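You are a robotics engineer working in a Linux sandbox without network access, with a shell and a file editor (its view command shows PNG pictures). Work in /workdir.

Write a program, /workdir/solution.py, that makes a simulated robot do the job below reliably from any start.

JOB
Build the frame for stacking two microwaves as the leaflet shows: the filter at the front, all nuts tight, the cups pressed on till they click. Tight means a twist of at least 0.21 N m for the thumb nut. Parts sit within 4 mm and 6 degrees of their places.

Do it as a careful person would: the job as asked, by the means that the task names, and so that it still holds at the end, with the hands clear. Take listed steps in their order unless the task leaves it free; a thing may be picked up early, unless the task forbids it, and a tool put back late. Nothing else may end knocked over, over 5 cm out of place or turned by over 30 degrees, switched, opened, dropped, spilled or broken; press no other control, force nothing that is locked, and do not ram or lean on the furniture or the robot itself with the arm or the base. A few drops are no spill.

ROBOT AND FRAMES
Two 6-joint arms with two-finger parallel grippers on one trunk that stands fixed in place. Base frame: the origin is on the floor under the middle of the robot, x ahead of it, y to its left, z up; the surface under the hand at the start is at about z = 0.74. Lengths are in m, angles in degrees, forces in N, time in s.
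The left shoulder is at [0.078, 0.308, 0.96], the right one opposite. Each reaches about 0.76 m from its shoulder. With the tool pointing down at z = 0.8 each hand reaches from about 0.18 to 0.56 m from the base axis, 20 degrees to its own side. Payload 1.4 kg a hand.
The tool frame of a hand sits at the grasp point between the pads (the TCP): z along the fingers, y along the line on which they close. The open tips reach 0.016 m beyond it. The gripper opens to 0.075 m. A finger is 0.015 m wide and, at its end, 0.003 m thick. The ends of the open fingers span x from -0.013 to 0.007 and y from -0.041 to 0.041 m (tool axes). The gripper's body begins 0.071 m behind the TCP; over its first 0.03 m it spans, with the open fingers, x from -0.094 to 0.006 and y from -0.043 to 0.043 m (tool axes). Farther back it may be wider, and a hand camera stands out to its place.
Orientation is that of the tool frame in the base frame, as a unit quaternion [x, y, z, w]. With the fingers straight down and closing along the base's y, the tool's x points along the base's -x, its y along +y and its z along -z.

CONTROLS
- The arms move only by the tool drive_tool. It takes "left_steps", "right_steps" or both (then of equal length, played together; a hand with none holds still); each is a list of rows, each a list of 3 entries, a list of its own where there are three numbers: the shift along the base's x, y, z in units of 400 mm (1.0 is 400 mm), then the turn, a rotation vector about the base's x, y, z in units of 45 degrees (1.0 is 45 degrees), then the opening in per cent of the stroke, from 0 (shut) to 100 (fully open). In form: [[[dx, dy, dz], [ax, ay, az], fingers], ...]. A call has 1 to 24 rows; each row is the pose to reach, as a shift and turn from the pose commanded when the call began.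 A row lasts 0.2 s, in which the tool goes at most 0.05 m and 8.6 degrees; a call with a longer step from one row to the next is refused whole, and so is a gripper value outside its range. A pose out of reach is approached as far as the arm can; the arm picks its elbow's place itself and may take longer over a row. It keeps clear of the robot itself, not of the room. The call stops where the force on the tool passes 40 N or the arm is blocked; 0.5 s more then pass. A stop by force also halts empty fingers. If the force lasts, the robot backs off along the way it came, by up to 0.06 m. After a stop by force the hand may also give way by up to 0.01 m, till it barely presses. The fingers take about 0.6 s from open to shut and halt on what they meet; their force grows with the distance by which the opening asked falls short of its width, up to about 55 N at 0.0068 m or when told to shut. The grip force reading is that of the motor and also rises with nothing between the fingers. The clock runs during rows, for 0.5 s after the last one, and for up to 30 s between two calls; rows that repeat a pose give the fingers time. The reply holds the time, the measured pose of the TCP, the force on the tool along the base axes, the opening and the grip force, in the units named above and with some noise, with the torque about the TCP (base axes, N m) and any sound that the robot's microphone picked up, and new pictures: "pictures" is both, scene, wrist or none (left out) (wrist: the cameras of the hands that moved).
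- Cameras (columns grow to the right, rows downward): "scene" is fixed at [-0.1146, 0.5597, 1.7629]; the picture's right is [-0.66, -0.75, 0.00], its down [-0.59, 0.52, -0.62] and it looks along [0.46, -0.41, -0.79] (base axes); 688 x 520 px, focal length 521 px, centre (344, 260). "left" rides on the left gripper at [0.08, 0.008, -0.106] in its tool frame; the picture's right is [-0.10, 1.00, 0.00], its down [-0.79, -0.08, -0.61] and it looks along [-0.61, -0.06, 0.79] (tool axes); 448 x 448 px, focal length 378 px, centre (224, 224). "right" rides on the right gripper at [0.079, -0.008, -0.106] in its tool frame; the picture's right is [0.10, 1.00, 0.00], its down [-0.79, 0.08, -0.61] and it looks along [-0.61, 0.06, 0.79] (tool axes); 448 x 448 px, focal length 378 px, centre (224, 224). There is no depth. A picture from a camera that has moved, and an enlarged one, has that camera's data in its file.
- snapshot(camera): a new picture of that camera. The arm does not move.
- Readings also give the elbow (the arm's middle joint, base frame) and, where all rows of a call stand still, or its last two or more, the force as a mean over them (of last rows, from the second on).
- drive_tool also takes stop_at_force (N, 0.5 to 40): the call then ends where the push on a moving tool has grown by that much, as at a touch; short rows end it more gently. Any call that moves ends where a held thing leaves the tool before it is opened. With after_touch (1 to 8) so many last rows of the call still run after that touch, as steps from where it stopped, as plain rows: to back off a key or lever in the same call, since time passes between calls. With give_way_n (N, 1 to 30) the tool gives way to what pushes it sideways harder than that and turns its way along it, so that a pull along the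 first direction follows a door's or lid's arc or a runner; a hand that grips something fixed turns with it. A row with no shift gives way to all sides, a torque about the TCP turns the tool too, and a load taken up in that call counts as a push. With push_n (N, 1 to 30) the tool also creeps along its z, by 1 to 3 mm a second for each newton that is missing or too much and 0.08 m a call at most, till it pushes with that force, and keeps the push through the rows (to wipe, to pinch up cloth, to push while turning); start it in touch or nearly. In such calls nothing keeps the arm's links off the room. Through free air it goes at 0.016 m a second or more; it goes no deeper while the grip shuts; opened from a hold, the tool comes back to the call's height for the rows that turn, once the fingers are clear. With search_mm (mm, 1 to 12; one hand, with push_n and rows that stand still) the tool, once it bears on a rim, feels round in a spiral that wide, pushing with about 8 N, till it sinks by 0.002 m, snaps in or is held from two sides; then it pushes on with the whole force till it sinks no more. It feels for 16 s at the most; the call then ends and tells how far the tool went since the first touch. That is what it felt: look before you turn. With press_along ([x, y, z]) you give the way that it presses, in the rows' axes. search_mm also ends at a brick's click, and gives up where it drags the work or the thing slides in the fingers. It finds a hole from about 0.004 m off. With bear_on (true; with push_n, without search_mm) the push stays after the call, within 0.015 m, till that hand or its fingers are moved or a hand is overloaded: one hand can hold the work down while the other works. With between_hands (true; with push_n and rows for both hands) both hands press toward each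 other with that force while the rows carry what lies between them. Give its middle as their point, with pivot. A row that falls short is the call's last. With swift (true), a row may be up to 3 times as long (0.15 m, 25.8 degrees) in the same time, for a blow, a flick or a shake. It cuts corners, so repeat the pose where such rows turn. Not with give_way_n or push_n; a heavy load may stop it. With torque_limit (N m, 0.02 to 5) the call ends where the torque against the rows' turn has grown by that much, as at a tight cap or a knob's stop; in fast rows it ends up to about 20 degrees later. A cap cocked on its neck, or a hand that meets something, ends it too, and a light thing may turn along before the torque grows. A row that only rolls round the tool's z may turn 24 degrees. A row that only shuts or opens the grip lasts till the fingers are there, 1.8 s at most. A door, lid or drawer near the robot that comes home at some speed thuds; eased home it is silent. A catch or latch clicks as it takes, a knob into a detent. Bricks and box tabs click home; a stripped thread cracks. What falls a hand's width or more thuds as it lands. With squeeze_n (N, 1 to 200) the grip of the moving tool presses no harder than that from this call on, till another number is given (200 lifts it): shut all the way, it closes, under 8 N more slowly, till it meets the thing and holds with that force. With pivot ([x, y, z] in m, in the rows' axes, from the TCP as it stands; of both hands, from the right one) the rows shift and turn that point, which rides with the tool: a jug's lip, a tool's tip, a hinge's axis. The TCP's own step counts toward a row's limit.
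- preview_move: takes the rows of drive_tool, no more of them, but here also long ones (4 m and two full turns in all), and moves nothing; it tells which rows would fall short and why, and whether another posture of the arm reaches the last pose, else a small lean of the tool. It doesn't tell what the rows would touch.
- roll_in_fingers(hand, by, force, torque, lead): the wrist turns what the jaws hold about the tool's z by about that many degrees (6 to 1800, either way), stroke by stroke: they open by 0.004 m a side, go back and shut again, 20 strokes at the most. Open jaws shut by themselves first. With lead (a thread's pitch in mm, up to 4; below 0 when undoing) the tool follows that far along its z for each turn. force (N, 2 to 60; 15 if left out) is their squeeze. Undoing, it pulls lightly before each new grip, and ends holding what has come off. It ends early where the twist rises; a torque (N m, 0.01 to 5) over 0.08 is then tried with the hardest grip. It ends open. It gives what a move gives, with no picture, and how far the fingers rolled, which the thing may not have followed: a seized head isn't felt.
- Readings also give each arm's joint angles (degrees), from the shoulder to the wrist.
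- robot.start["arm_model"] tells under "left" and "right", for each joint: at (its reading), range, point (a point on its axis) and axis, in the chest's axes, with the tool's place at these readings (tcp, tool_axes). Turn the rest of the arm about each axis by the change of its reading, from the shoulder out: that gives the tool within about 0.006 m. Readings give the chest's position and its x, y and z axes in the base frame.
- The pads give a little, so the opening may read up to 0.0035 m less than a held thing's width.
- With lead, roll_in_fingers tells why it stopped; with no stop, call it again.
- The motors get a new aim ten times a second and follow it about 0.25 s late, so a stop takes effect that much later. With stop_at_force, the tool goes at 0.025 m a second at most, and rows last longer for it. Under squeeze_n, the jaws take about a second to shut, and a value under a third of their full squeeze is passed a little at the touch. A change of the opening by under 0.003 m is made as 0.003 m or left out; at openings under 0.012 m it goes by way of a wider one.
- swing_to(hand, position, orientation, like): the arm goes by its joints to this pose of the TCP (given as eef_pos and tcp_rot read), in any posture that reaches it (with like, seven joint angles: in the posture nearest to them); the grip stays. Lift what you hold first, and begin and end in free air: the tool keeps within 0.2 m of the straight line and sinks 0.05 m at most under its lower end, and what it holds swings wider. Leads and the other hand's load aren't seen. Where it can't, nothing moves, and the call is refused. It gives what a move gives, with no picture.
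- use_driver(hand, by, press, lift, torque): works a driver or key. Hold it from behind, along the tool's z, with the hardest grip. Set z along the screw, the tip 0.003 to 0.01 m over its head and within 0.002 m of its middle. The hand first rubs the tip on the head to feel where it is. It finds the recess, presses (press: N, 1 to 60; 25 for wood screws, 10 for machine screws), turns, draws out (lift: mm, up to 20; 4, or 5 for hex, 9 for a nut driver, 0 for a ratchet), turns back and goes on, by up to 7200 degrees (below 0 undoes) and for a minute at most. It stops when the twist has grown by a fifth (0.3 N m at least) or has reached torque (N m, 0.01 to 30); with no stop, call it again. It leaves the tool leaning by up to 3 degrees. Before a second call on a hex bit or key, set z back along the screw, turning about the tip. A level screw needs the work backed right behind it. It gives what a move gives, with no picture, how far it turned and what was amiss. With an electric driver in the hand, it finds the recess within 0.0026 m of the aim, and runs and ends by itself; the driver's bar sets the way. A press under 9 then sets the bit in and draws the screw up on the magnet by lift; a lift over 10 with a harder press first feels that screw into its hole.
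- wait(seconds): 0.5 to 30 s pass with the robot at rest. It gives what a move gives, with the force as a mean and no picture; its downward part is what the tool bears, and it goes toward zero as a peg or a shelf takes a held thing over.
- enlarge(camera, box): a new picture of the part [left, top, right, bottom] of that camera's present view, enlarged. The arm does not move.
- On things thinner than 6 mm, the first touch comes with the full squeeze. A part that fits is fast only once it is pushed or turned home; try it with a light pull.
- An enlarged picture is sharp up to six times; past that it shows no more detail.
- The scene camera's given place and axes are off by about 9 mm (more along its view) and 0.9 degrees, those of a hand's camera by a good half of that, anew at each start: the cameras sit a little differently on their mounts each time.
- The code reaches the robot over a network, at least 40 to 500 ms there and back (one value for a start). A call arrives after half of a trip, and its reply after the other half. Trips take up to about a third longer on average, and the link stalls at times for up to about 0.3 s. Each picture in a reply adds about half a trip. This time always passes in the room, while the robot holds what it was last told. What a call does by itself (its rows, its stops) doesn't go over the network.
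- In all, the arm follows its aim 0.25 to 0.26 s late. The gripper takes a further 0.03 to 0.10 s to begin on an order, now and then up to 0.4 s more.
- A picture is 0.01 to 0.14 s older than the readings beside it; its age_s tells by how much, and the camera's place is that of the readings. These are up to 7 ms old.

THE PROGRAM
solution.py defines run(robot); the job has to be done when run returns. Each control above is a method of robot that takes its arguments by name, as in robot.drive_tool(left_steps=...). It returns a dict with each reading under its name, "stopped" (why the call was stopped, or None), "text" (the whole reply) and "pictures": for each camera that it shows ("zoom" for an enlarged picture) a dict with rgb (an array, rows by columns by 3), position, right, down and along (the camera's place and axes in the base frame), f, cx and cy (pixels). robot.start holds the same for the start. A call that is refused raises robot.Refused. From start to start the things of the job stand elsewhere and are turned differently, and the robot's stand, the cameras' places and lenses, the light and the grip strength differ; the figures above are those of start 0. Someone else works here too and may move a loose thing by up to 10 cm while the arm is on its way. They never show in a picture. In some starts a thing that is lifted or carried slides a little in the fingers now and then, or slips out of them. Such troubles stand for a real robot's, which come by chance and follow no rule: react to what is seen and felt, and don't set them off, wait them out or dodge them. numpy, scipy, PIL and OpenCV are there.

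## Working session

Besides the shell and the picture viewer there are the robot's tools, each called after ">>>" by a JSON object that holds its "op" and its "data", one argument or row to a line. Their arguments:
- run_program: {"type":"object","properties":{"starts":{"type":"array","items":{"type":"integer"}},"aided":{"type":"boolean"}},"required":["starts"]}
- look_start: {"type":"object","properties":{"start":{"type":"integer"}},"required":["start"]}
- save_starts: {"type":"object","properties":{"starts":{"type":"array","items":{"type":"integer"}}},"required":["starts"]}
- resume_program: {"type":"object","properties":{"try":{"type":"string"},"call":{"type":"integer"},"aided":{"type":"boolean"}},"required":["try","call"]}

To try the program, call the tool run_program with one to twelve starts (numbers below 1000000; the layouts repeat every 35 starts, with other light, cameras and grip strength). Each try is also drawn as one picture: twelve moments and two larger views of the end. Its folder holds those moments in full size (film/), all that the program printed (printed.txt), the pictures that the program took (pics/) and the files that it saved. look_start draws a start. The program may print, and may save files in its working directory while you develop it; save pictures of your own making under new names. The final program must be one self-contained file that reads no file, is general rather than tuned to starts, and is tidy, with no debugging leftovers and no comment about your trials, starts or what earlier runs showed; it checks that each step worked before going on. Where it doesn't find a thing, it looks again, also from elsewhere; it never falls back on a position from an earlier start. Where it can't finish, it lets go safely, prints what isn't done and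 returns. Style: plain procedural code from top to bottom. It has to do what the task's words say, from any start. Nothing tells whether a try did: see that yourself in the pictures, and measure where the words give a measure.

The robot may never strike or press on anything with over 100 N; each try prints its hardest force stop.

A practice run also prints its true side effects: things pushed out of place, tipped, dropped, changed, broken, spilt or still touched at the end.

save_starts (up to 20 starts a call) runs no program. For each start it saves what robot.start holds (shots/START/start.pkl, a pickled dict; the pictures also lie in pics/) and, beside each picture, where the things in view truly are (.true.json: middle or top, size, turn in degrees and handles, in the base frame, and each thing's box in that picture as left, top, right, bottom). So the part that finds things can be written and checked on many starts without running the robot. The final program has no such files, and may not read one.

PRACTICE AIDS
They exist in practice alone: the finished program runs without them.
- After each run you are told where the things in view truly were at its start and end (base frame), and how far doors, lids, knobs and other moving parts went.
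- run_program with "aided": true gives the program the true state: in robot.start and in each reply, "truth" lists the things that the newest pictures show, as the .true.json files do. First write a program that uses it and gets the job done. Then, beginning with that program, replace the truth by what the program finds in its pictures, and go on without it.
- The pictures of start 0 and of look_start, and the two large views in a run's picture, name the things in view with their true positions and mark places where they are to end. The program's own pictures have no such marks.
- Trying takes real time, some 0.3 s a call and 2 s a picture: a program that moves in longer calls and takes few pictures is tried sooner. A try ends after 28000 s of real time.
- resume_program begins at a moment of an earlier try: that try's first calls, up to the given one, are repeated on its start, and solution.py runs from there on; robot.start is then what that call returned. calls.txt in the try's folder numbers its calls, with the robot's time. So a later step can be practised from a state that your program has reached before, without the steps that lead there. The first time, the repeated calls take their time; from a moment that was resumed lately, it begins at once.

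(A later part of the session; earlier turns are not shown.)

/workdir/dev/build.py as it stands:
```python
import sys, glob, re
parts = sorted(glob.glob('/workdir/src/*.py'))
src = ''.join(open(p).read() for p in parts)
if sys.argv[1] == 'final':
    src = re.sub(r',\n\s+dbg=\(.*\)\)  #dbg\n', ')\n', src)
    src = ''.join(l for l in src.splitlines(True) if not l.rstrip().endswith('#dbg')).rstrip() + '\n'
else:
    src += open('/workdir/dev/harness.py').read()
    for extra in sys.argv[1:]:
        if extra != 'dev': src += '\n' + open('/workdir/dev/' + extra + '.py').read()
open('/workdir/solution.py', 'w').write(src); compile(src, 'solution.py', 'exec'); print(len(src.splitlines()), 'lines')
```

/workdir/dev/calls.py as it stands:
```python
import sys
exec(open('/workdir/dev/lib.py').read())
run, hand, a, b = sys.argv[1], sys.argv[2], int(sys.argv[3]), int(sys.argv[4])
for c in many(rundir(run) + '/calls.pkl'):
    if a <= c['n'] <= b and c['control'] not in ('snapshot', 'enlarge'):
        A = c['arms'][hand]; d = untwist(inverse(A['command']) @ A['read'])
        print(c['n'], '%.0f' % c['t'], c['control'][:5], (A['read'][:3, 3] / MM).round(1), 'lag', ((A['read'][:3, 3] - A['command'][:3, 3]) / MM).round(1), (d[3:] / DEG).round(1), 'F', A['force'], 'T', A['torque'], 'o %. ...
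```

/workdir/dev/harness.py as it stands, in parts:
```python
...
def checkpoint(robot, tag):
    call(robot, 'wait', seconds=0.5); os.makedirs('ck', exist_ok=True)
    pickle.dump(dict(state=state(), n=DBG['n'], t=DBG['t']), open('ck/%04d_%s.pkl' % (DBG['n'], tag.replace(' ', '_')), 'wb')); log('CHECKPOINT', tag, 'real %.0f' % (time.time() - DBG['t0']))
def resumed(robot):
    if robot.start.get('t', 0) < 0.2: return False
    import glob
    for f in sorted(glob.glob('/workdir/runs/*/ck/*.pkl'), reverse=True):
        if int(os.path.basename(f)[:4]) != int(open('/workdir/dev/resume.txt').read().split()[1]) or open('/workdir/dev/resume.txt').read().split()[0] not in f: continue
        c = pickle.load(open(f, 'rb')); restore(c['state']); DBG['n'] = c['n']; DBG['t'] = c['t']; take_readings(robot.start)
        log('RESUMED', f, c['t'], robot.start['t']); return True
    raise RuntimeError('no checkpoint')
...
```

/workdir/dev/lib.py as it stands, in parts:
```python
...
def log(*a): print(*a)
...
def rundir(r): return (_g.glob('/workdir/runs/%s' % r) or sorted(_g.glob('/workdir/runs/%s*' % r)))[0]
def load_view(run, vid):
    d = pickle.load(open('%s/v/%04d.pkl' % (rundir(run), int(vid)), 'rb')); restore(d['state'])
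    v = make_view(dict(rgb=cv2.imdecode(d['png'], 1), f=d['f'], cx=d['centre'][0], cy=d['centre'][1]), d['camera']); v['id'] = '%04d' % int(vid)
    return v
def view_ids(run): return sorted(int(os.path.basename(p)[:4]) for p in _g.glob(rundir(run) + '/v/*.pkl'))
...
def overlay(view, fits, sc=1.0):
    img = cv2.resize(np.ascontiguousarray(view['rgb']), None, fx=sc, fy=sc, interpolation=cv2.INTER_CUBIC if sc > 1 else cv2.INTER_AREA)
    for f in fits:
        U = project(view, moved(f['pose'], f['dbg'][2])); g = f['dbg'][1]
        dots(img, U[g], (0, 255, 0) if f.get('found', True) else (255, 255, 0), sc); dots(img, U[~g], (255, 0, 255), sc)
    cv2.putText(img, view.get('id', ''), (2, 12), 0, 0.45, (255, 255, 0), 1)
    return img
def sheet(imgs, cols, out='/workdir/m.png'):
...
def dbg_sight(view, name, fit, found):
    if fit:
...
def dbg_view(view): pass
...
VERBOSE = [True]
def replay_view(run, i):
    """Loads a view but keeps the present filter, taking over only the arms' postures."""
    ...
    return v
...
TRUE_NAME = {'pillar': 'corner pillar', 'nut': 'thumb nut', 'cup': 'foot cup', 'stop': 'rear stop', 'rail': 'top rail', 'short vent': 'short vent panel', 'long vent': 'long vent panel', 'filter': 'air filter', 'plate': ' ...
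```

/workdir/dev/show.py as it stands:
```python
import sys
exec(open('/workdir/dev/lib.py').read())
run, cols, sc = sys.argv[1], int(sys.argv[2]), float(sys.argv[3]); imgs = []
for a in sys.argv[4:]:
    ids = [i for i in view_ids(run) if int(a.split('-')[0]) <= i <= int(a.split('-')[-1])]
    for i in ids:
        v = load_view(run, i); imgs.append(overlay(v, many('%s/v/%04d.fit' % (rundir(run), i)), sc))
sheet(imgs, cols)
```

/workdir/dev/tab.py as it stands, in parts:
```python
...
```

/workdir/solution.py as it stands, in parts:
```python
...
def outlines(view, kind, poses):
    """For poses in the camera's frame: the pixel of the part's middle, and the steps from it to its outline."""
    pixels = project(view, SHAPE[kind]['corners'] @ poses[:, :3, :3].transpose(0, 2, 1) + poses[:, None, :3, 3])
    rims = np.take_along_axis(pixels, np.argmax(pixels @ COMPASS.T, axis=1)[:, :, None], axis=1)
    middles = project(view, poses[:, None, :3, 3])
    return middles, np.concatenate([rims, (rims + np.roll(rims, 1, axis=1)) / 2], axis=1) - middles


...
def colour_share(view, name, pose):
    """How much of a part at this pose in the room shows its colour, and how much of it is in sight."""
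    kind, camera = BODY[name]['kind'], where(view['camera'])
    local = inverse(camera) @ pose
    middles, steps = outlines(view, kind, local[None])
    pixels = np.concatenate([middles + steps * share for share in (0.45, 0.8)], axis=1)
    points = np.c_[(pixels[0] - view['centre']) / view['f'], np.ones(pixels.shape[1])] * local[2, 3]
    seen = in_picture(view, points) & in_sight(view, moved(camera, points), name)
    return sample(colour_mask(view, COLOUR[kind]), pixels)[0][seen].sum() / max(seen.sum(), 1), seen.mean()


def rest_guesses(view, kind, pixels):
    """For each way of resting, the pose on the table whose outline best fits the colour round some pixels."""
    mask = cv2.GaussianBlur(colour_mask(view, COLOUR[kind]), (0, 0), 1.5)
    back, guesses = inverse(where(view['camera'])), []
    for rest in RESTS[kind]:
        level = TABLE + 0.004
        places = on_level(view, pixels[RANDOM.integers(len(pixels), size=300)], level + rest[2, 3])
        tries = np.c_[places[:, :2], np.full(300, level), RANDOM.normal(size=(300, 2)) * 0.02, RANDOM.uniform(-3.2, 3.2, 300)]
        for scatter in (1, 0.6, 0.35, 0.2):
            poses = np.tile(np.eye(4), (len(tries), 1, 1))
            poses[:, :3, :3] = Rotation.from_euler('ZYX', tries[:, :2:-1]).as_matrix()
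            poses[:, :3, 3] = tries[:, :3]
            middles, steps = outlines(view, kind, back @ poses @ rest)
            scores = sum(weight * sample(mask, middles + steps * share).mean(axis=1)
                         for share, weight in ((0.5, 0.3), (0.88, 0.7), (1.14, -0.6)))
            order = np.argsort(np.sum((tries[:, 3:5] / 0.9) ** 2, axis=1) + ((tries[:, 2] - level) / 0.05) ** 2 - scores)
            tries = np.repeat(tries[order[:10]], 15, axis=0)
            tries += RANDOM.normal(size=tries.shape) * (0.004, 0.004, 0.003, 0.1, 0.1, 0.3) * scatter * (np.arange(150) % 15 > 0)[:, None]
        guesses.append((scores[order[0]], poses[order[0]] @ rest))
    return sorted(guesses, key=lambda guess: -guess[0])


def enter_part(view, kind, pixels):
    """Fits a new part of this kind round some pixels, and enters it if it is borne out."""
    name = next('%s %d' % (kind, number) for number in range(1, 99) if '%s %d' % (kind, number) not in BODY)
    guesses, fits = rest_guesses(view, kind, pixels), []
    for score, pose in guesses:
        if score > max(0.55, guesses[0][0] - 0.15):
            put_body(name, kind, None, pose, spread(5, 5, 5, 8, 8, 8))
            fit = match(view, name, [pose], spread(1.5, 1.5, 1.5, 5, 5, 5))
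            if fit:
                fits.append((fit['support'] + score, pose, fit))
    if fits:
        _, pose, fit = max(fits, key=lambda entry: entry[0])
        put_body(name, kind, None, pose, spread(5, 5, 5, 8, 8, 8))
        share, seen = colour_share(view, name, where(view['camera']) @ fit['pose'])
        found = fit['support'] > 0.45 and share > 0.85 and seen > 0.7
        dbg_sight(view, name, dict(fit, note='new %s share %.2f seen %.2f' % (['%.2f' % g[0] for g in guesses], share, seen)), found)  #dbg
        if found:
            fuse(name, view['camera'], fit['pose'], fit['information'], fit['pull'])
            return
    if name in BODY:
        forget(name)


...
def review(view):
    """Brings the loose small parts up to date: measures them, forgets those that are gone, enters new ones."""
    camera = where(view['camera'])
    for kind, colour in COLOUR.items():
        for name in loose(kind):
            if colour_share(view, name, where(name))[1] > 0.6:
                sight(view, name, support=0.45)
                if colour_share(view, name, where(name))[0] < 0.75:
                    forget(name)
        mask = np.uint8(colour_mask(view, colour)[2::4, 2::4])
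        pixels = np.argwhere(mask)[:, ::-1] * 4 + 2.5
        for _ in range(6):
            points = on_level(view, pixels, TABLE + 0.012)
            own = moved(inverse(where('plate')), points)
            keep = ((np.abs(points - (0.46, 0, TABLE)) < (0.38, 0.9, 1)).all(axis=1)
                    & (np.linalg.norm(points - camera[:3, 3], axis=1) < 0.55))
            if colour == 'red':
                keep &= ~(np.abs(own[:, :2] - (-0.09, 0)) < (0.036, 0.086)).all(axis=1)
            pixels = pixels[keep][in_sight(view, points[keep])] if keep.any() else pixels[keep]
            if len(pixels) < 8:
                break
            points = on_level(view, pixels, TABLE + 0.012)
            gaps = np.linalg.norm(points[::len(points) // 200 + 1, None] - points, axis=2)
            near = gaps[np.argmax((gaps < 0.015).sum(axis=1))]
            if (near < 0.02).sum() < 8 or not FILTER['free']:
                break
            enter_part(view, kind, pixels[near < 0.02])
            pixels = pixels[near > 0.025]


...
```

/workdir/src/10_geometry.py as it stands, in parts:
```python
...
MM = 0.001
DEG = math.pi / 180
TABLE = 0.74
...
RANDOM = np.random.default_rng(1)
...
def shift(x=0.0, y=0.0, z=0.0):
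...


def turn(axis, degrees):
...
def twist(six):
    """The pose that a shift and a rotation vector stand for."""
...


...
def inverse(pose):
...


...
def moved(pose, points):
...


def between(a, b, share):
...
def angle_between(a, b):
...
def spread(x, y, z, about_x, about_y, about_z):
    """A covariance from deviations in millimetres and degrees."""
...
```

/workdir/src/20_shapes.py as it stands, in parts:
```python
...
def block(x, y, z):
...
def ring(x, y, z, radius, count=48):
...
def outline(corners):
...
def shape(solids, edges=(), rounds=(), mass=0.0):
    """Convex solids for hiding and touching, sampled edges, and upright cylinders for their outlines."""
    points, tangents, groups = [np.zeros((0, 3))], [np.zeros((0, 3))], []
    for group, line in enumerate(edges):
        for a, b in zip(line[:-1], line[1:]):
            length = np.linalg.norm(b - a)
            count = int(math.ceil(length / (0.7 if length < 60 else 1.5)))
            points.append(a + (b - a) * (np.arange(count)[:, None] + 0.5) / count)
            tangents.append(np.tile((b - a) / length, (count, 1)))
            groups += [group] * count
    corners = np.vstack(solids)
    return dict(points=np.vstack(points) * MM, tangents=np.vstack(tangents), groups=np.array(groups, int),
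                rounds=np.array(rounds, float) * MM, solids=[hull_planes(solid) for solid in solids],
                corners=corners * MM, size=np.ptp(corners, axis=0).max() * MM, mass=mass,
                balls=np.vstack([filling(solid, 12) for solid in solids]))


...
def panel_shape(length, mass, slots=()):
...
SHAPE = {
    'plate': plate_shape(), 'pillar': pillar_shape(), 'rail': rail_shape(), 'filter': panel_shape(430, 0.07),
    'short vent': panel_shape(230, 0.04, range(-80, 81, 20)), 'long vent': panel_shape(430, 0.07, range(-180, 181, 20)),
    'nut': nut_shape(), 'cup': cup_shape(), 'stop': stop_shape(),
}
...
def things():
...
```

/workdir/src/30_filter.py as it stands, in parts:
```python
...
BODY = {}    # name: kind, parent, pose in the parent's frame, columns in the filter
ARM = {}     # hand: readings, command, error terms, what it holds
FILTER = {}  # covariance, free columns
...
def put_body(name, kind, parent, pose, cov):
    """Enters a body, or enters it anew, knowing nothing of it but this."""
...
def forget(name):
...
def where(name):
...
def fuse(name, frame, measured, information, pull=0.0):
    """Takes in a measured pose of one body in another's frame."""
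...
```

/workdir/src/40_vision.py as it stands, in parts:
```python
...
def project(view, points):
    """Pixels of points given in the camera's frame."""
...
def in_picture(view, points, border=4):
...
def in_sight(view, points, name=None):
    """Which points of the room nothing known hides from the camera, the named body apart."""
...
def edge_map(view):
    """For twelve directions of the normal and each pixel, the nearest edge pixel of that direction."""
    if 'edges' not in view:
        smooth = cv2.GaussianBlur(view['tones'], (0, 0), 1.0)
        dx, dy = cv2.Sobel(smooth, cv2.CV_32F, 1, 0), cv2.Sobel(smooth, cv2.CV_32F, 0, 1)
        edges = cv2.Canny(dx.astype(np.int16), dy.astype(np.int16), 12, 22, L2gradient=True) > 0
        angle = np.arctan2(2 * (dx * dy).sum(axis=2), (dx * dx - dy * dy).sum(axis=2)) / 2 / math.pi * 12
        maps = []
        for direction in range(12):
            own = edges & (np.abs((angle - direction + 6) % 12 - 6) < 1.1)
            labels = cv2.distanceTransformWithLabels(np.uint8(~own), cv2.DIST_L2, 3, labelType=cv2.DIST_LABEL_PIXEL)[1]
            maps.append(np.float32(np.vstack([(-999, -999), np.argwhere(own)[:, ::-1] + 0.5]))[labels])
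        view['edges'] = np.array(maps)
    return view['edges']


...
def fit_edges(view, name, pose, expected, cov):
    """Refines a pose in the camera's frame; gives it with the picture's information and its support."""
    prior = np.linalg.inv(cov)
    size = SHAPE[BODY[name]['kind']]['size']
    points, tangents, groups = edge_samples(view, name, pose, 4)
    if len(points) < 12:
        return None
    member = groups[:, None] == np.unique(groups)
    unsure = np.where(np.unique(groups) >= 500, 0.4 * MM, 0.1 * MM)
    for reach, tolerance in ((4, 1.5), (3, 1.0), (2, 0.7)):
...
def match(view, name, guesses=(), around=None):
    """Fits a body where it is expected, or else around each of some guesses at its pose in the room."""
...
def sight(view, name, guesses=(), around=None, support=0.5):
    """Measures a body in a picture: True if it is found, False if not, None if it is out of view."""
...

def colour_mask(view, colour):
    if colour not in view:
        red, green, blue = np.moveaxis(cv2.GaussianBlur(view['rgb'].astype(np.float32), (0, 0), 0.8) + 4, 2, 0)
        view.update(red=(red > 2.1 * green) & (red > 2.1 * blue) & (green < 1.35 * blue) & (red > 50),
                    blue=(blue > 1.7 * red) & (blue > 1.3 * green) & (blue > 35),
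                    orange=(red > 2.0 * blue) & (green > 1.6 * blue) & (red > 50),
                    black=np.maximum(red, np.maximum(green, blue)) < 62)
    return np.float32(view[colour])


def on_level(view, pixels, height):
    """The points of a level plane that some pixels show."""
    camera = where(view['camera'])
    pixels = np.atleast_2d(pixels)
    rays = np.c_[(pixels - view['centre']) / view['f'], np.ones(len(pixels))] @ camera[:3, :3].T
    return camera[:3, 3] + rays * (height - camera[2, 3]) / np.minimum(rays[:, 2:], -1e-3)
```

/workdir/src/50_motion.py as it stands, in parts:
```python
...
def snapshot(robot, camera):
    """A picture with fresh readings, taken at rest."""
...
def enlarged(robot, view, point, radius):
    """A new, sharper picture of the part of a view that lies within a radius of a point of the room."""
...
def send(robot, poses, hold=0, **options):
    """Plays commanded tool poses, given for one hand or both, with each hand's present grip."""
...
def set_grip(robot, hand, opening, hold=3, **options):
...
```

View /workdir/runs/020_start0/film/11_120s.png

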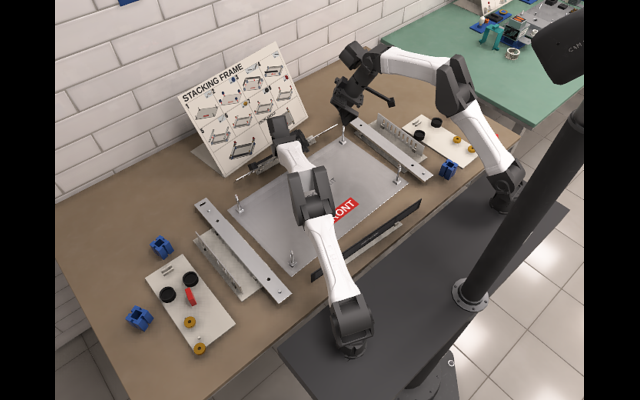

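```bash
cd /workdir; cat > dev/e10.py <<'E'
def run(robot):
    resumed(robot); hand = 'left'; G = where(hand)
    def watch():
        o = snapshot(robot, 'right'); dbg_view(enlarged(robot, o, moved(where('lv'), (0.08, 0, 0)), 0.11))
    set_grip(robot, hand, 0, squeeze_n=40); C = ARM[hand]['command']
    for k in (3, 5, 6, 7, 8, 10):
        send(robot, {hand: [between(ARM[hand]['command'], shift(z=0.008 * k, x=-0.005 * k) @ C, s) for s in (0.25, 0.5, 0.75, 1)]}, 2); watch()
E
python3 dev/build.py e10; echo "020_start0 76" > dev/resume.txt
```

```text
1261 lines
```

>>> {"op": "resume_program", "data": {
  "try": "020_start0",
  "call": 76
}}

```text
start 0: the program ran to its end; ended at 125 s after 25 calls; force stops 0; side effects: stack vent back is still touched; picture: runs/021_start0/film.png
truly, at the start (base frame, m): stacking plate middle [0.495, 0.01, 0.781], turned -89.0 degrees; air filter middle [0.263, 0.022, 0.772], turned -94.0 degrees; short vent panel middle [0.488, 0.4, 0.772], turned 0.0 degrees; top rail middle [0.497, 0.325, 0.768], turned -90.0 degrees; rear stop middle [0.444, 0.512, 0.772], turned -13.0 degrees; corner pillar middle [0.485, 0.642, 0.765], turned 26.0 degrees; corner pillar middle [0.642, 0.497, 0.765], turned -77.0 degrees; long vent panel middle [0.706, -0.015, 0.772], turned -93.0 degrees; short vent panel middle [0.506, -0.382, 0.772], turned -2.0 degrees; top rail middle [0.518, -0.307, 0.768], turned -92.0 degrees; rear stop middle [0.259, -0.616, 0.764], turned -58.0 degrees; corner pillar middle [0.284, -0.382, 0.765], turned 95.0 degrees; corner pillar middle [0.461, -0.655, 0.765], turned 165.0 degrees; thumb nut middle [0.318, 0.565, 0.755], turned -48.0 degrees; foot cup middle [0.502, 0.556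, 0.757], turned -90.0 degrees; thumb nut middle [0.394, 0.549, 0.755], turned 10.0 degrees
truly, at the end (base frame, m): stacking plate middle [0.495, 0.01, 0.781], turned -89.0 degrees; air filter middle [0.263, 0.022, 0.772], turned -94.0 degrees; short vent panel middle [0.488, 0.4, 0.772], turned 0.0 degrees; top rail middle [0.497, 0.325, 0.768], turned -90.0 degrees; rear stop middle [0.444, 0.512, 0.772], turned -13.0 degrees; corner pillar middle [0.485, 0.642, 0.765], turned 26.0 degrees; corner pillar middle [0.642, 0.497, 0.765], turned -77.0 degrees; long vent panel middle [0.66, -0.01, 0.815], turned -91.0 degrees; short vent panel middle [0.506, -0.382, 0.772], turned -2.0 degrees; top rail middle [0.518, -0.307, 0.768], turned -92.0 degrees; corner pillar middle [0.284, -0.382, 0.765], turned 95.0 degrees; thumb nut middle [0.318, 0.565, 0.755], turned -48.0 degrees; foot cup middle [0.502, 0.556, 0.757], turned -90.0 degrees; thumb nut middle [0.394, 0.549, 0.755], turned 10.0 degrees; foot cup middle [0.502, 0.486, 0.757], turned -90.0 degrees; thumb nut middle [0.292, -0.533, 0.755], turned -89.0 degrees
```

```bash
cd /workdir; python3 dev/calls.py 021 left 72 110 | grep drive; python3 dev/show.py 021 3 0.8 70-130
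```

```text
77 106 drive [697.8 -14.5 811.9] lag [-5.2 -1.2  4.1] [ 1.1 -0.7 -1.3] F [-1.7  1.2  5.2] T [0.15, 0.24, 0.0] o 2.7 33.3
78 108 drive [684.6 -10.3 815.2] lag [ -3.4   3.  -16.6] [ 1.3  0.6 -1.4] F [ 9.6 -2.3 -1.6] T [-0.21, 0.03, -0.03] o 2.9 33.8
82 111 drive [669.   -7.2 816.5] lag [ -9.    6.1 -31.3] [ 3.2  1.3 -2.3] F [ 4.6 -1.2 -2.6] T [0.0, -0.02, -0.02] o 2.9 33.7
86 114 drive [662.2  -6.3 822.8] lag [-10.8   7.  -33. ] [ 3.8  1.5 -2.4] F [ 5.5 -3.  -3.2] T [0.0, 0.06, -0.04] o 2.9 32.8
90 117 drive [658.2  -6.4 829.9] lag [ -9.8   6.9 -33.9] [ 3.8  1.4 -2.3] F [ 5.3 -2.6 -2.9] T [0.05, 0.06, -0.06] o 2.9 33.2
94 120 drive [653.7  -6.8 839. ] lag [ -9.3   6.5 -32.8] [ 3.7  1.5 -2.3] F [ 5.8 -1.5 -2.7] T [0.05, 0.0, -0.03] o 2.9 33.5
98 124 drive [645.   -5.9 855. ] lag [ -8.    7.4 -32.8] [ 3.8  1.5 -2.3] F [ 4.6 -1.7 -2.6] T [0.02, 0.06, -0.05] o 2.9 33.8
```

View /workdir/m.png

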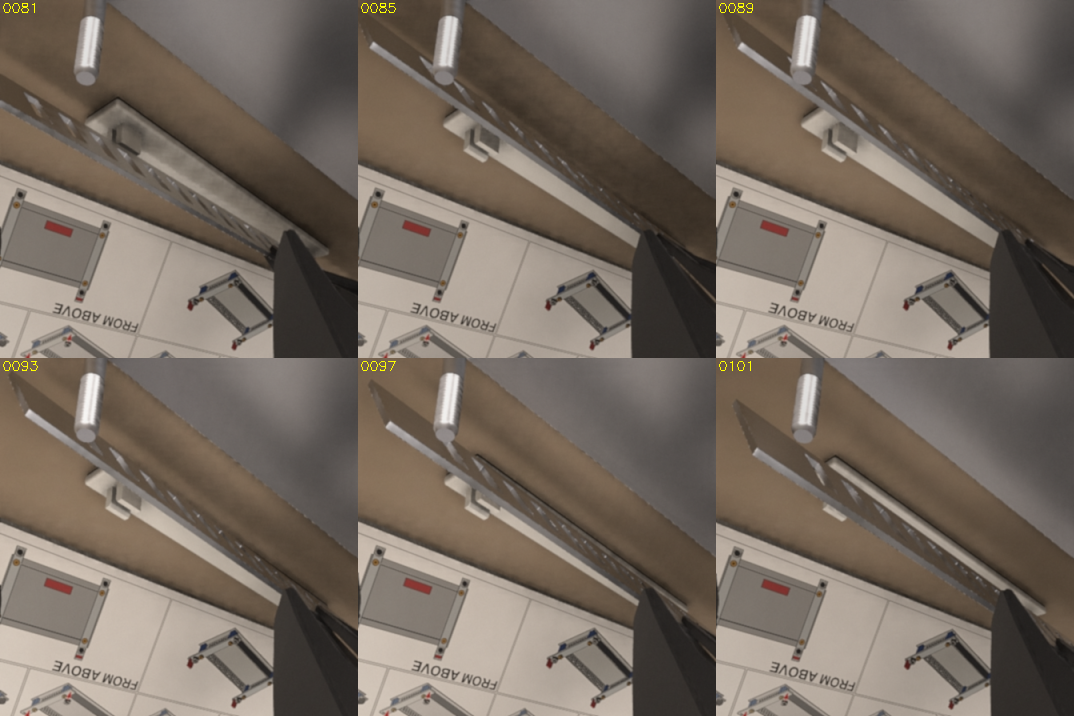

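```bash
cd /workdir; python3 - <<'E'
s=open('src/40_vision.py').read()
a=s.index('def colour_mask'); b=s.index('def on_level')
s=s[:a]+'''def colour_mask(view, colour):
    """Where the picture shows a colour, with the holes in coloured things filled."""
    if colour not in view:
        red, green, blue = np.moveaxis(cv2.GaussianBlur(view['rgb'].astype(np.float32), (0, 0), 0.8) + 4, 2, 0)
        masks = dict(red=(red > 2.1 * green) & (red > 2.1 * blue) & (green < 1.35 * blue) & (red > 50),
                     blue=(blue > 1.6 * red) & (blue > 1.25 * green) & (blue > 30),
                     orange=(red > 2.0 * blue) & (green > 1.6 * blue) & (red > 50),
                     black=np.maximum(red, np.maximum(green, blue)) < 68)
        mask = cv2.morphologyEx(np.uint8(masks[colour]), cv2.MORPH_CLOSE, np.ones((5, 5), np.uint8))
        if colour != 'black':
            cv2.drawContours(mask, cv2.findContours(mask, cv2.RETR_EXTERNAL, cv2.CHAIN_APPROX_SIMPLE)[0], -1, 1, -1)
        view[colour] = np.float32(mask)
    return view[colour]


'''+s[b:]
s=s.replace('''        view['edges'] = np.array(maps)
''','''        view.update(edges=np.array(maps), contours=np.uint8(edges))
''')
open('src/40_vision.py','w').write(s)
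s=open('src/20_shapes.py').read()
s=s.replace("panel_shape(230, 0.04,","panel_shape(230, 0.15,").replace("'long vent': panel_shape(430, 0.07,","'long vent': panel_shape(430, 0.28,")
open('src/20_shapes.py','w').write(s)
E
cat > src/45_discover.py <<'E'
# ---------------------------------------------------------------- finding the small parts by their colour

COLOUR = {'pillar': 'blue', 'nut': 'orange', 'cup': 'black', 'stop': 'red'}
# The ways in which each kind can rest on a level top, the usual one first.
PANEL_RESTS = [shift(z=0.032), shift(z=0.0015) @ turn(0, 90)]
RESTS = {
    'pillar': [shift(z=0.025), shift(z=0.02) @ turn(0, 90)],
    'nut': [shift(z=0.00725), shift(z=0.00725) @ turn(0, 180), shift(z=0.0145) @ turn(0, 90)],
    'cup': [shift(z=0.009), shift(z=0.02) @ turn(0, 90)],
    'stop': [shift(z=0.0245), shift(z=0.007) @ turn(1, 90), shift(z=0.018) @ turn(0, 90), shift(z=0.0245) @ turn(0, 180)],
    'rail': [shift(z=0.025), shift(z=0.005)], 'short vent': PANEL_RESTS, 'long vent': PANEL_RESTS, 'filter': PANEL_RESTS,
}
COMPASS = ring(0, 0, 0, 1, 16)[:-1, :2]


def new_name(kind):
    return next('%s %d' % (kind, number) for number in range(1, 99) if '%s %d' % (kind, number) not in BODY)


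def carried(poses, points):
    """The points as each of several poses places them."""
    return points @ poses[:, :3, :3].transpose(0, 2, 1) + poses[:, None, :3, 3]


def outlines(view, kind, poses):
    """For poses in the camera's frame: the pixel of the part's middle, and the steps from it to its outline."""
    pixels = project(view, carried(poses, SHAPE[kind]['corners']))
    rims = np.take_along_axis(pixels, np.argmax(pixels @ COMPASS.T, axis=1)[:, :, None], axis=1)
    middles = project(view, poses[:, None, :3, 3])
    return middles, np.concatenate([rims, (rims + np.roll(rims, 1, axis=1)) / 2], axis=1) - middles


def sample(image, pixels):
    return cv2.remap(image, np.float32(pixels - 0.5), None, cv2.INTER_LINEAR, borderMode=cv2.BORDER_REPLICATE)


def colour_share(view, name, pose, rings=(0.45, 0.8)):
    """How much of a part at this pose in the room shows its colour, and how much of it is in sight."""
    kind, camera = BODY[name]['kind'], where(view['camera'])
    local = inverse(camera) @ pose
    middles, steps = outlines(view, kind, local[None])
    pixels = np.concatenate([middles + steps * share for share in rings], axis=1)
    points = np.c_[(pixels[0] - view['centre']) / view['f'], np.ones(pixels.shape[1])] * local[2, 3]
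    seen = in_picture(view, points) & in_sight(view, moved(camera, points), name)
    return sample(colour_mask(view, COLOUR[kind]), pixels)[0][seen].sum() / max(seen.sum(), 1), seen.mean()


def rest_guesses(view, kind, pixels):
    """For each way of resting, the pose on the table whose outline best fits the colour round some pixels."""
    mask = cv2.GaussianBlur(colour_mask(view, COLOUR[kind]), (0, 0), 1.5)
    back, level, guesses = inverse(where(view['camera'])), TABLE + 0.004, []
    for rest in RESTS[kind]:
        places = on_level(view, pixels[RANDOM.integers(len(pixels), size=300)], level + rest[2, 3])
        tries = np.c_[places[:, :2], RANDOM.normal((level, 0, 0, 0), (0, 0.02, 0.02, 9), (300, 4))]
        for scatter in (1, 0.6, 0.35, 0.2):
            poses = np.tile(np.eye(4), (len(tries), 1, 1))
            poses[:, :3, :3] = Rotation.from_euler('ZYX', tries[:, :2:-1]).as_matrix()
            poses[:, :3, 3] = tries[:, :3]
            middles, steps = outlines(view, kind, back @ poses @ rest)
            scores = sum(weight * sample(mask, middles + steps * share).mean(axis=1)
                         for share, weight in ((0.5, 0.3), (0.88, 0.7), (1.14, -0.6)))
            scores -= np.sum((tries[:, 3:5] / 0.9) ** 2, axis=1) + ((tries[:, 2] - level) / 0.05) ** 2
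            order = np.argsort(-scores)
            tries = np.repeat(tries[order[:10]], 15, axis=0)
            tries[np.arange(150) % 15 > 0] += RANDOM.normal(0, (0.004, 0.004, 0.003, 0.1, 0.1, 0.3), (140, 6)) * scatter
        guesses.append((scores[order[0]] + 0.08 * (not guesses), poses[order[0]] @ rest))
    return sorted(guesses, key=lambda guess: -guess[0])


def enter_part(view, kind, pixels):
    """Fits a new part of this kind round some pixels, and enters it if it is borne out."""
    name, guesses, fits = new_name(kind), rest_guesses(view, kind, pixels), []
    for score, pose in guesses:
        if score > max(0.55, guesses[0][0] - 0.2):
            put_body(name, kind, None, pose, spread(5, 5, 5, 8, 8, 8))
            fit = match(view, name, [pose], spread(1.5, 1.5, 1.5, 5, 5, 5))
            if fit:
                fits.append((fit['support'] + score, pose, fit))
    if fits:
        _, pose, fit = max(fits, key=lambda entry: entry[0])
        put_body(name, kind, None, pose, spread(5, 5, 5, 8, 8, 8))
        pose = where(view['camera']) @ fit['pose']
        share, seen = colour_share(view, name, pose)
        beside = colour_share(view, name, pose, (1.2, 1.35))[0]
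        found = fit['support'] > 0.5 and share > 0.85 and seen > 0.7 and beside < (0.25 if kind == 'cup' else 0.45)
        dbg_sight(view, name, dict(fit, note='new %s share %.2f seen %.2f beside %.2f' % (['%.2f' % g[0] for g in guesses], share, seen, beside)), found)  #dbg
        if found:
            fuse(name, view['camera'], fit['pose'], fit['information'], fit['pull'])
            return
    if name in BODY:
        forget(name)


def loose(kind):
    return [name for name, body in BODY.items() if body['kind'] == kind and body['parent'] is None]


def review(view, kinds=COLOUR):
    """Brings the loose small parts up to date: measures them, forgets those that are gone, enters new ones."""
    eye = where(view['camera'])[:3, 3]
    for kind in kinds:
        for name in loose(kind):
            if colour_share(view, name, where(name))[1] > 0.6:
                sight(view, name, support=0.45)
                if colour_share(view, name, where(name))[0] < 0.7:
                    forget(name)
        pixels = np.argwhere(colour_mask(view, COLOUR[kind])[2::4, 2::4])[:, ::-1] * 4 + 2.5
        points = on_level(view, pixels, TABLE + 0.012)
        keep = (np.abs(points - (0.47, 0, TABLE)) < (0.37, 0.85, 1)).all(axis=1) & (np.linalg.norm(points - eye, axis=1) < 0.6)
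        if kind == 'stop':
            keep &= (np.abs(moved(inverse(where('plate')), points)[:, :2] - (-0.09, 0)) > (0.036, 0.086)).any(axis=1)
        for _ in range(6):
            keep[keep] = in_sight(view, points[keep])
            if keep.sum() < 8 or not FILTER['free']:
                break
            gaps = np.linalg.norm(points[keep][::keep.sum() // 200 + 1, None] - points, axis=2)
            near = gaps[np.argmax((keep & (gaps < 0.015)).sum(axis=1) - 0.3 * (keep & (gaps < 0.05)).sum(axis=1))]
            if (keep & (near < 0.02)).sum() >= 6:
                enter_part(view, kind, pixels[keep & (near < 0.02)])
            keep &= near > 0.025


# ---------------------------------------------------------------- finding the rails and panels by their edges

def evidence_in(view):
    """What a view tells for and against edges, by direction and pixel, with its straight lines and dark places."""
    grid = np.dstack(np.meshgrid(*map(np.arange, view['size']))) + np.float32(0.5)
    near = 1 / (1 + np.sum((edge_map(view) - grid) ** 2, axis=3, dtype=np.float32) / 6)
    coarse = grid[4::8, 4::8]
    clear = in_sight(view, on_level(view, coarse.reshape(-1, 2), TABLE + 0.04)).reshape(coarse.shape[:2])
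    clear = cv2.erode(cv2.resize(np.float32(clear), view['size']), np.ones((7, 7)), borderValue=0)
    lines = cv2.HoughLinesP(view['contours'] * np.uint8(clear), 1, DEG / 2, 35, minLineLength=45, maxLineGap=4)
    return dict(edges=np.float16([(layer - cv2.blur(layer, (31, 31)) - 0.12) * clear for layer in near]),
                dark=(colour_mask(view, 'black') - 0.5) * clear, pose=where(view['camera']),
                lines=[[on_level(view, ends.reshape(2, 2) + 0.5, level) for level in (0, 1e-3)]
                       for ends in (lines if lines is not None else ())],
                **{key: view[key] for key in ('f', 'centre', 'size')})


def long_scores(seen, kind, rest, poses):
    """How well one view's evidence bears out a long part at each of some places."""
    form = SHAPE[kind]
    heights = moved(rest, form['points'])[:, 2]
    odds = np.random.default_rng(0).random(len(heights)) * np.bincount(form['groups'])[form['groups']] ** 0.4
    pick = np.argsort(odds + 99 * (heights < heights.min() + MM / 2))[:200]
    local = inverse(seen['pose']) @ poses @ rest
    pixels = project(seen, carried(local, form['points'][pick]))
    steps = project(seen, carried(local, form['points'][pick] + form['tangents'][pick] * MM)) - pixels
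    direction = np.round(np.arctan2(-steps[..., 0], steps[..., 1]) / math.pi * 12).astype(int) % 12
    column, row = np.moveaxis(np.clip(pixels, 0, seen['size'] - 1).astype(int), 2, 0)
    scores = seen['edges'][direction, row, column].mean(axis=1, dtype=float)
    if kind == 'filter':
        inside = project(seen, carried(local, block(np.linspace(-0.21, 0.21, 30), (0,), (-0.005, 0.018))))
        column, row = np.moveaxis(np.clip(inside, 0, seen['size'] - 1).astype(int), 2, 0)
        scores += 0.4 * seen['dark'][row, column].mean(axis=1)
    return scores


def long_guess(evidence, kind, rest, near, reach):
    """The best place for a long part within a reach (along, across, degrees) of a place, with its score."""
    corners = moved(rest, SHAPE[kind]['corners'][:8])
    offsets = block(np.arange(-0.6, 0.6, 0.008) * SHAPE[kind]['size'], np.unique(corners[:, 1]), (corners[:, 2].max(),))
    places = [np.zeros((0, 4, 4))]
    for seen in evidence:
        poses = [np.zeros((0, 4, 4))]
        for low, high in seen['lines']:
            a, b = low + (high - low) * (TABLE + offsets[0, 2]) / 1e-3
            for flip in (0, 180):
                line = shift(*(a + b) / 2) @ turn(2, math.atan2(b[1] - a[1], b[0] - a[0]) / DEG + flip)
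                if angle_between(line, near) < reach[2]:
                    centres = moved(line, -offsets)
                    centres = centres[(np.abs(moved(inverse(near), centres)[:, :2]) < reach[:2]).all(axis=1)]
                    poses.append(np.tile(line, (len(centres), 1, 1)))
                    poses[-1][:, :3, 3] = centres
        poses = np.concatenate(poses)
        places.append(poses[np.argsort(-long_scores(seen, kind, rest, poses))[:150]])
    places = np.concatenate(places)
    for scatter in (1, 0.7, 0.4, 0.3) if len(places) else ():
        scores = sum(long_scores(seen, kind, rest, places) for seen in evidence)
        best = places[np.argsort(-scores)[:20]]
        places = np.array([pose @ twist(RANDOM.normal(0, (0.003, 0.002, 0.001, 0, 0, 0.012)) * scatter * (i > 0))
                           for pose in best for i in range(15)])
    return (scores.max(), best[0] @ rest) if len(places) else (0.0, None)


E
cat > dev/t14.py <<'E'
import sys
exec(open('/workdir/dev/lib.py').read())
VERBOSE[0] = len(sys.argv) == 2
LONG = [('rail', 0, 0.32, 0), ('rail', 0, -0.32, 0), ('short vent', 0, 0.4, 0), ('short vent', 0, -0.4, 0), ('long vent', 0.22, 0, 90), ('filter', -0.22, 0, 90)]
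for s in sys.argv[1:]:
    run='016_start%s'%s
    ids=[i for i in view_ids(run) if i>int(open(rundir(run)+'/log.txt').read().split('CHECKPOINT')[0].split('\n')[-1][1:].split()[0])]
    ids=ids[:6]+ids[10:18]+ids[22:]
    load_view(run,ids[0]); imgs=[]; t=time.time(); ev=[]
    for i in ids:
        v=replay_view(run,i); review(v); imgs.append(overlay(v,v.get('fits',[]),0.8)); ev.append(evidence_in(v))
    T=start_truth(int(s)); out=[]; t1=time.time()
    p=[t for t in T if t['name']=='stacking plate'][0]; G=shift(*p['centre'][:2],TABLE)@turn(2,(p['yaw']+45)%90-45)@inverse(where('plate'))
    for kind,x,y,yaw in LONG:
        sc,P=long_guess(ev,kind,RESTS[kind][0],where('plate')@shift(x,y)@turn(2,yaw),(0.2,0.1,30))
        if P is None: out.append(kind+' NONE'); continue
        P=G@P@shift(0.0137*(kind=='rail')); c=[t for t in T if t['name']==TRUE_NAME[kind]]
        if not c: continue
        c=min(c,key=lambda t:np.linalg.norm(np.array(t['centre'])-P[:3,3]))
        out.append('%s %.2f %s %.0f'%(kind[0].upper(),sc,np.round((P[:2,3]-c['centre'][:2])/MM).astype(int).tolist(),(math.degrees(math.atan2(P[1,0],P[0,0]))-c['yaw']+45)%90-45))
    out.append('\n   ')
    for n in sorted(things()):
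        if n=='plate': continue
        P=G@where(n); c=[t for t in T if t['name']==TRUE_NAME[BODY[n]['kind']] and np.linalg.norm(np.array(t['centre'])-P[:3,3])<0.03]
        e=np.linalg.norm(P[:3,3]-c[0]['centre'])/MM if c else 99; tl=math.degrees(math.acos(P[2,2]))
        if e>6 or tl>6: out.append('%s %s T%.0f%s'%(n[:1]+n[-1], '%.0f'%e if c else np.round(P[:3,3],2).tolist(), tl,'/%d'%c[0]['tilt'] if c else ''))
    print(s,[len(loose(k)) for k in COLOUR],'%.0f+%.0fs'%(t1-t,time.time()-t1),' '.join(out).replace(', ',','))
sheet(imgs,4)
E
(python3 dev/t14.py 0 1 3 5 6 > /tmp/a.txt & python3 dev/t14.py 8 11 15 16 19 > /tmp/b.txt; wait); cat /tmp/a.txt /tmp/b.txt
```

```text
0 [4, 4, 4, 2] 10+5s R 0.53 [2,1] -0 R 0.47 [-4,-3] -1 S 0.28 [137,-50] -1 S 0.45 [-55,-17] -1 L 0.24 [0,-1] -1 F 0.42 [1,1] -0 
    c1 [0.46,-0.55,0.75] T0 c2 [0.46,-0.45,0.75] T0 c3 9 T1/0 c4 [0.51,0.49,0.75] T1 n1 [0.35,-0.53,0.75] T2 n2 [0.29,-0.53,0.75] T2 n4 8 T1/0 p1 5 T17/0 p2 8 T1/0 s1 7 T0/0
1 [4, 4, 7, 1] 12+5s R 0.56 [0,3] 0 R 0.54 [-1,-3] -0 S 0.40 [0,2] 1 S 0.47 [-62,-16] -0 L 0.23 [1,-1] -0 F 0.43 [-2,0] 0 
    c1 [0.45,-0.47,0.75] T0 c2 [0.45,-0.54,0.76] T0 c3 [0.21,0.01,0.77] T72 c5 [0.45,0.47,0.76] T1 c6 [0.63,0.35,0.77] T97 c7 [0.21,0.08,0.76] T73 n1 [0.36,-0.54,0.75] T0 n2 [0.29,-0.53,0.75] T3
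3 [3, 4, 5, 2] 11+4s R 0.56 [2,1] -0 R 0.43 [-3,-3] 0 S 0.42 [-34,-49] 0 S 0.46 [-76,-49] 4 L 0.27 [1,-1] -1 F 0.21 [0,3] -0 
    c1 [0.47,-0.42,0.75] T0 c2 [0.46,-0.36,0.75] T1 c3 [0.47,0.58,0.75] T0 c4 8 T1/0 c5 [0.46,0.57,0.76] T101 n1 [0.22,-0.48,0.75] T1 n2 [0.37,-0.44,0.75] T1 s1 21 T12/90 s2 6 T1/0
5 [3, 4, 4, 2] 10+4s R 0.50 [-1,1] 1 R 0.43 [2,-4] 1 S 0.31 [-51,-50] 0 S 0.44 [-18,-47] 1 L 0.22 [2,0] -1 F 0.27 [1,-1] 1 
    c1 [0.45,-0.37,0.75] T1 c2 [0.45,-0.44,0.75] T1 c3 [0.45,0.57,0.75] T0 c4 6 T0/0 n1 [0.27,-0.43,0.75] T1 n2 [0.36,-0.44,0.75] T1 p1 7 T1/0 p2 4 T11/14
6 [3, 4, 4, 2] 11+4s R 0.26 [0,3] 0 R 0.55 [2,0] 0 S 0.31 [85,37] -0 S 0.26 [3,0] 0 L 0.29 [1,2] -0 F 0.46 [-17,-4] -2 
    c1 [0.41,-0.47,0.75] T0 c2 [0.41,-0.54,0.76] T0 n1 [0.23,-0.53,0.75] T2 n2 [0.32,-0.54,0.75] T1 n3 4 T10/0 s1 [0.42,-0.65,0.77] T3
8 [4, 4, 4, 2] 11+4s R 0.50 [0,2] 1 R 0.62 [2,0] 1 S 0.32 [42,3] 1 S 0.50 [-213,-46] -1 L 0.32 [1,2] -0 F 0.40 [0,-4] 1 
    c1 [0.5,-0.49,0.75] T0 c2 [0.5,-0.42,0.75] T0 c4 [0.49,0.55,0.75] T1 n1 [0.35,-0.47,0.75] T4 n2 [0.41,-0.48,0.76] T1
11 [3, 4, 8, 2] 12+4s R 0.47 [0,2] -0 R 0.47 [-1,-3] 0 S 0.19 [94,-51] 0 S 0.24 [2,-3] 0 L 0.24 [1,-1] -0 F 0.40 [1,0] -0 
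    c1 [0.42,-0.48,0.75] T105 c2 [0.42,-0.55,0.75] T0 c3 [0.62,-0.39,0.76] T89 c4 [0.22,-0.17,0.77] T108 c5 [0.28,0.53,0.77] T94 c7 [0.49,0.47,0.75] T0 c8 [0.23,0.12,0.76] T75 n1 [0.24,-0.56,0.75] T2 n2 [0.31,-0.56,0.75] T1 p1 4 T11/11
15 [5, 4, 5, 3] 12+5s R 0.41 [-2,3] 0 R 0.52 [1,-1] 0 S 0.63 [-21,68] 2 S 0.35 [-3,49] 1 L 0.24 [0,2] 1 F 0.44 [-1,-1] 0 
    c1 [0.46,-0.64,0.76] T1 c2 [0.46,-0.57,0.76] T0 c3 [0.2,-0.29,0.77] T103 c5 [0.5,0.4,0.75] T1 n1 [0.37,-0.64,0.76] T1 n2 [0.3,-0.64,0.76] T1 n4 7 T26/33 p4 25 T5/11 p5 4 T10/11 s1 3 T89/90 s2 8 T1/90
16 [3, 4, 5, 2] 14+5s R 0.54 [0,0] -1 R 0.41 [-3,-3] -1 S 0.31 [-66,17] -1 S 0.40 [33,-3] -1 L 0.23 [0,-2] 0 F 0.39 [-11,15] 3 
    c1 [0.41,-0.53,0.76] T0 c2 [0.4,-0.47,0.76] T1 c5 [0.64,0.35,0.77] T95 n1 [0.24,-0.54,0.75] T2 n2 [0.3,-0.54,0.75] T2 n4 6 T1/0 p2 5 T10/10 s1 [0.38,-0.61,0.76] T1 s2 7 T1/0
19 [3, 4, 7, 3] 13+4s R 0.40 [1,2] -0 R 0.44 [-2,-2] 0 S 0.40 [-61,38] 2 S 0.19 [77,50] 1 L 0.26 [1,1] -1 F 0.53 [-1,0] -1 
    c1 [0.15,-0.42,0.76] T90 c2 [0.49,-0.6,0.76] T91 c3 [0.49,-0.53,0.75] T0 c4 [0.71,-0.81,0.76] T87 c5 [0.2,-0.22,0.76] T107 c7 [0.43,0.59,0.76] T92 c8 [0.52,0.37,0.78] T77 n1 [0.34,-0.61,0.75] T1 n2 [0.4,-0.6,0.76] T2 p1 9 T21/0 p2 5 T20/20 s2 6 T90/90 s3 7 T79/90
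```

```bash
cd /workdir; for s in 19 3; do python3 dev/t14.py $s | grep -E "new" | grep -E "pillar|True" | sed 's/sur.*new//' ; echo; done
```

```text
  see 0062 pillar 1 True sup 0.76 n 101  ['0.75', '0.66'] share 0.98 seen 1.00 beside 0.03
  see 0062 cup 1 True sup 0.92 n 37  ['0.75', '0.71'] share 1.00 seen 0.77 beside 0.06
  see 0065 nut 1 True sup 0.84 n 44  ['0.92', '0.83', '0.81'] share 1.00 seen 1.00 beside 0.00
  see 0065 nut 2 True sup 0.90 n 39  ['0.89', '0.82', '0.80'] share 1.00 seen 1.00 beside 0.00
  see 0065 cup 2 True sup 0.70 n 54  ['0.87', '0.75'] share 1.00 seen 1.00 beside 0.07
  see 0068 pillar 2 False sup 0.57 n 68  ['0.59', '0.51'] share 1.00 seen 0.41 beside 0.00
  see 0068 cup 3 True sup 0.80 n 79  ['0.99', '0.88'] share 1.00 seen 1.00 beside 0.00
  see 0068 stop 1 True sup 0.96 n 74  ['0.92', '0.87', '0.67', '0.59'] share 1.00 seen 1.00 beside 0.00
  see 0074 pillar 2 False sup 0.47 n 176  ['0.86', '0.76'] share 0.91 seen 1.00 beside 0.00
  see 0074 pillar 2 False sup 0.50 n 170  ['0.92', '0.83'] share 1.00 seen 1.00 beside 0.00
  see 0074 pillar 2 True sup 0.98 n 172  ['0.90', '0.81'] share 0.99 seen 1.00 beside 0.00
  see 0095 cup 4 True sup 0.87 n 67  ['0.71', '0.50'] share 1.00 seen 1.00 beside 0.05
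  see 0095 cup 5 True sup 0.86 n 58  ['0.55', '0.44'] share 0.99 seen 1.00 beside 0.06
  see 0099 pillar 3 False sup 0.91 n 135  ['0.69', '0.52'] share 0.77 seen 1.00 beside 0.00
  see 0099 pillar 3 True sup 0.82 n 112  ['0.66', '0.57'] share 0.98 seen 1.00 beside 0.02
  see 0099 nut 3 True sup 0.91 n 32  ['0.93', '0.85', '0.80'] share 1.00 seen 0.78 beside 0.00
  see 0099 nut 4 True sup 0.93 n 41  ['0.90', '0.83', '0.79'] share 1.00 seen 1.00 beside 0.00
  see 0102 pillar 4 False sup 0.54 n 90  ['0.78', '0.72'] share 0.83 seen 0.72 beside 0.00
  see 0102 pillar 4 False sup 0.97 n 73  ['0.81', '0.77'] share 0.97 seen 0.59 beside 0.00
  see 0102 pillar 4 False sup 0.68 n 59  ['0.77', '0.70'] share 1.00 seen 0.34 beside 0.18
  see 0105 pillar 4 True sup 0.90 n 146  ['0.78', '0.72'] share 0.97 seen 1.00 beside 0.00
  see 0105 cup 6 True sup 0.64 n 59  ['0.70', '0.54'] share 0.91 seen 0.77 beside 0.15
  see 0108 pillar 5 False sup 0.15 n 34  ['0.57', '0.55'] share 0.94 seen 0.25 beside 0.00
  see 0111 stop 2 True sup 0.78 n 107  ['0.89', '0.83', '0.82', '0.75'] share 1.00 seen 1.00 beside 0.00
  see 0114 cup 7 True sup 0.76 n 78  ['0.73', '0.54'] share 1.00 seen 1.00 beside 0.12

  see 0068 nut 1 True sup 0.93 n 54  ['0.98', '0.90', '0.81'] share 1.00 seen 1.00 beside 0.00
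  see 0068 cup 1 True sup 0.82 n 61  ['0.68', '0.48'] share 1.00 seen 1.00 beside 0.03
  see 0068 cup 2 True sup 0.87 n 31  ['0.63', '0.46'] share 0.99 seen 0.77 beside 0.00
  see 0071 pillar 1 False sup 0.96 n 141  ['0.78', '0.55'] share 0.80 seen 1.00 beside 0.00
  see 0071 pillar 1 False sup 0.93 n 112  ['0.76', '0.52'] share 0.84 seen 1.00 beside 0.00
  see 0071 pillar 1 False sup 0.86 n 114  ['0.64', '0.45'] share 0.82 seen 1.00 beside 0.00
  see 0071 nut 2 True sup 0.98 n 43  ['0.92', '0.83', '0.82'] share 1.00 seen 0.92 beside 0.00
  see 0071 cup 1 True sup 0.80 n 87  ['1.00', '0.83'] share 1.00 seen 1.00 beside 0.00
  see 0074 cup 2 True sup 0.77 n 91  ['1.02', '0.84'] share 1.00 seen 1.00 beside 0.00
  see 0077 pillar 1 False sup 0.55 n 132  ['0.74', '0.64'] share 0.81 seen 1.00 beside 0.00
  see 0077 pillar 1 True sup 0.88 n 131  ['0.91', '0.91'] share 1.00 seen 1.00 beside 0.00
  see 0080 pillar 2 False sup 0.43 n 127  ['0.60', '0.50'] share 0.74 seen 0.89 beside 0.02
  see 0102 pillar 2 True sup 0.93 n 113  ['0.85', '0.68'] share 1.00 seen 0.86 beside 0.00
  see 0105 pillar 3 True sup 0.96 n 126  ['0.80', '0.73'] share 1.00 seen 0.91 beside 0.00
  see 0105 nut 3 True sup 0.91 n 55  ['0.94', '0.89', '0.83'] share 1.00 seen 1.00 beside 0.00
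  see 0105 nut 4 True sup 0.97 n 40  ['0.82', '0.76', '0.74'] share 1.00 seen 0.92 beside 0.00
  see 0108 pillar 4 False sup 0.41 n 143  ['0.58', '0.50'] share 0.27 seen 0.67 beside 0.04
  see 0108 cup 3 True sup 0.77 n 105  ['1.02', '0.89'] share 1.00 seen 1.00 beside 0.00
  see 0108 cup 4 True sup 0.76 n 91  ['1.02', '0.89'] share 1.00 seen 1.00 beside 0.00
  see 0108 stop 1 True sup 0.91 n 68  ['0.91', '0.82', '0.75', '0.74'] share 1.00 seen 1.00 beside 0.00
```

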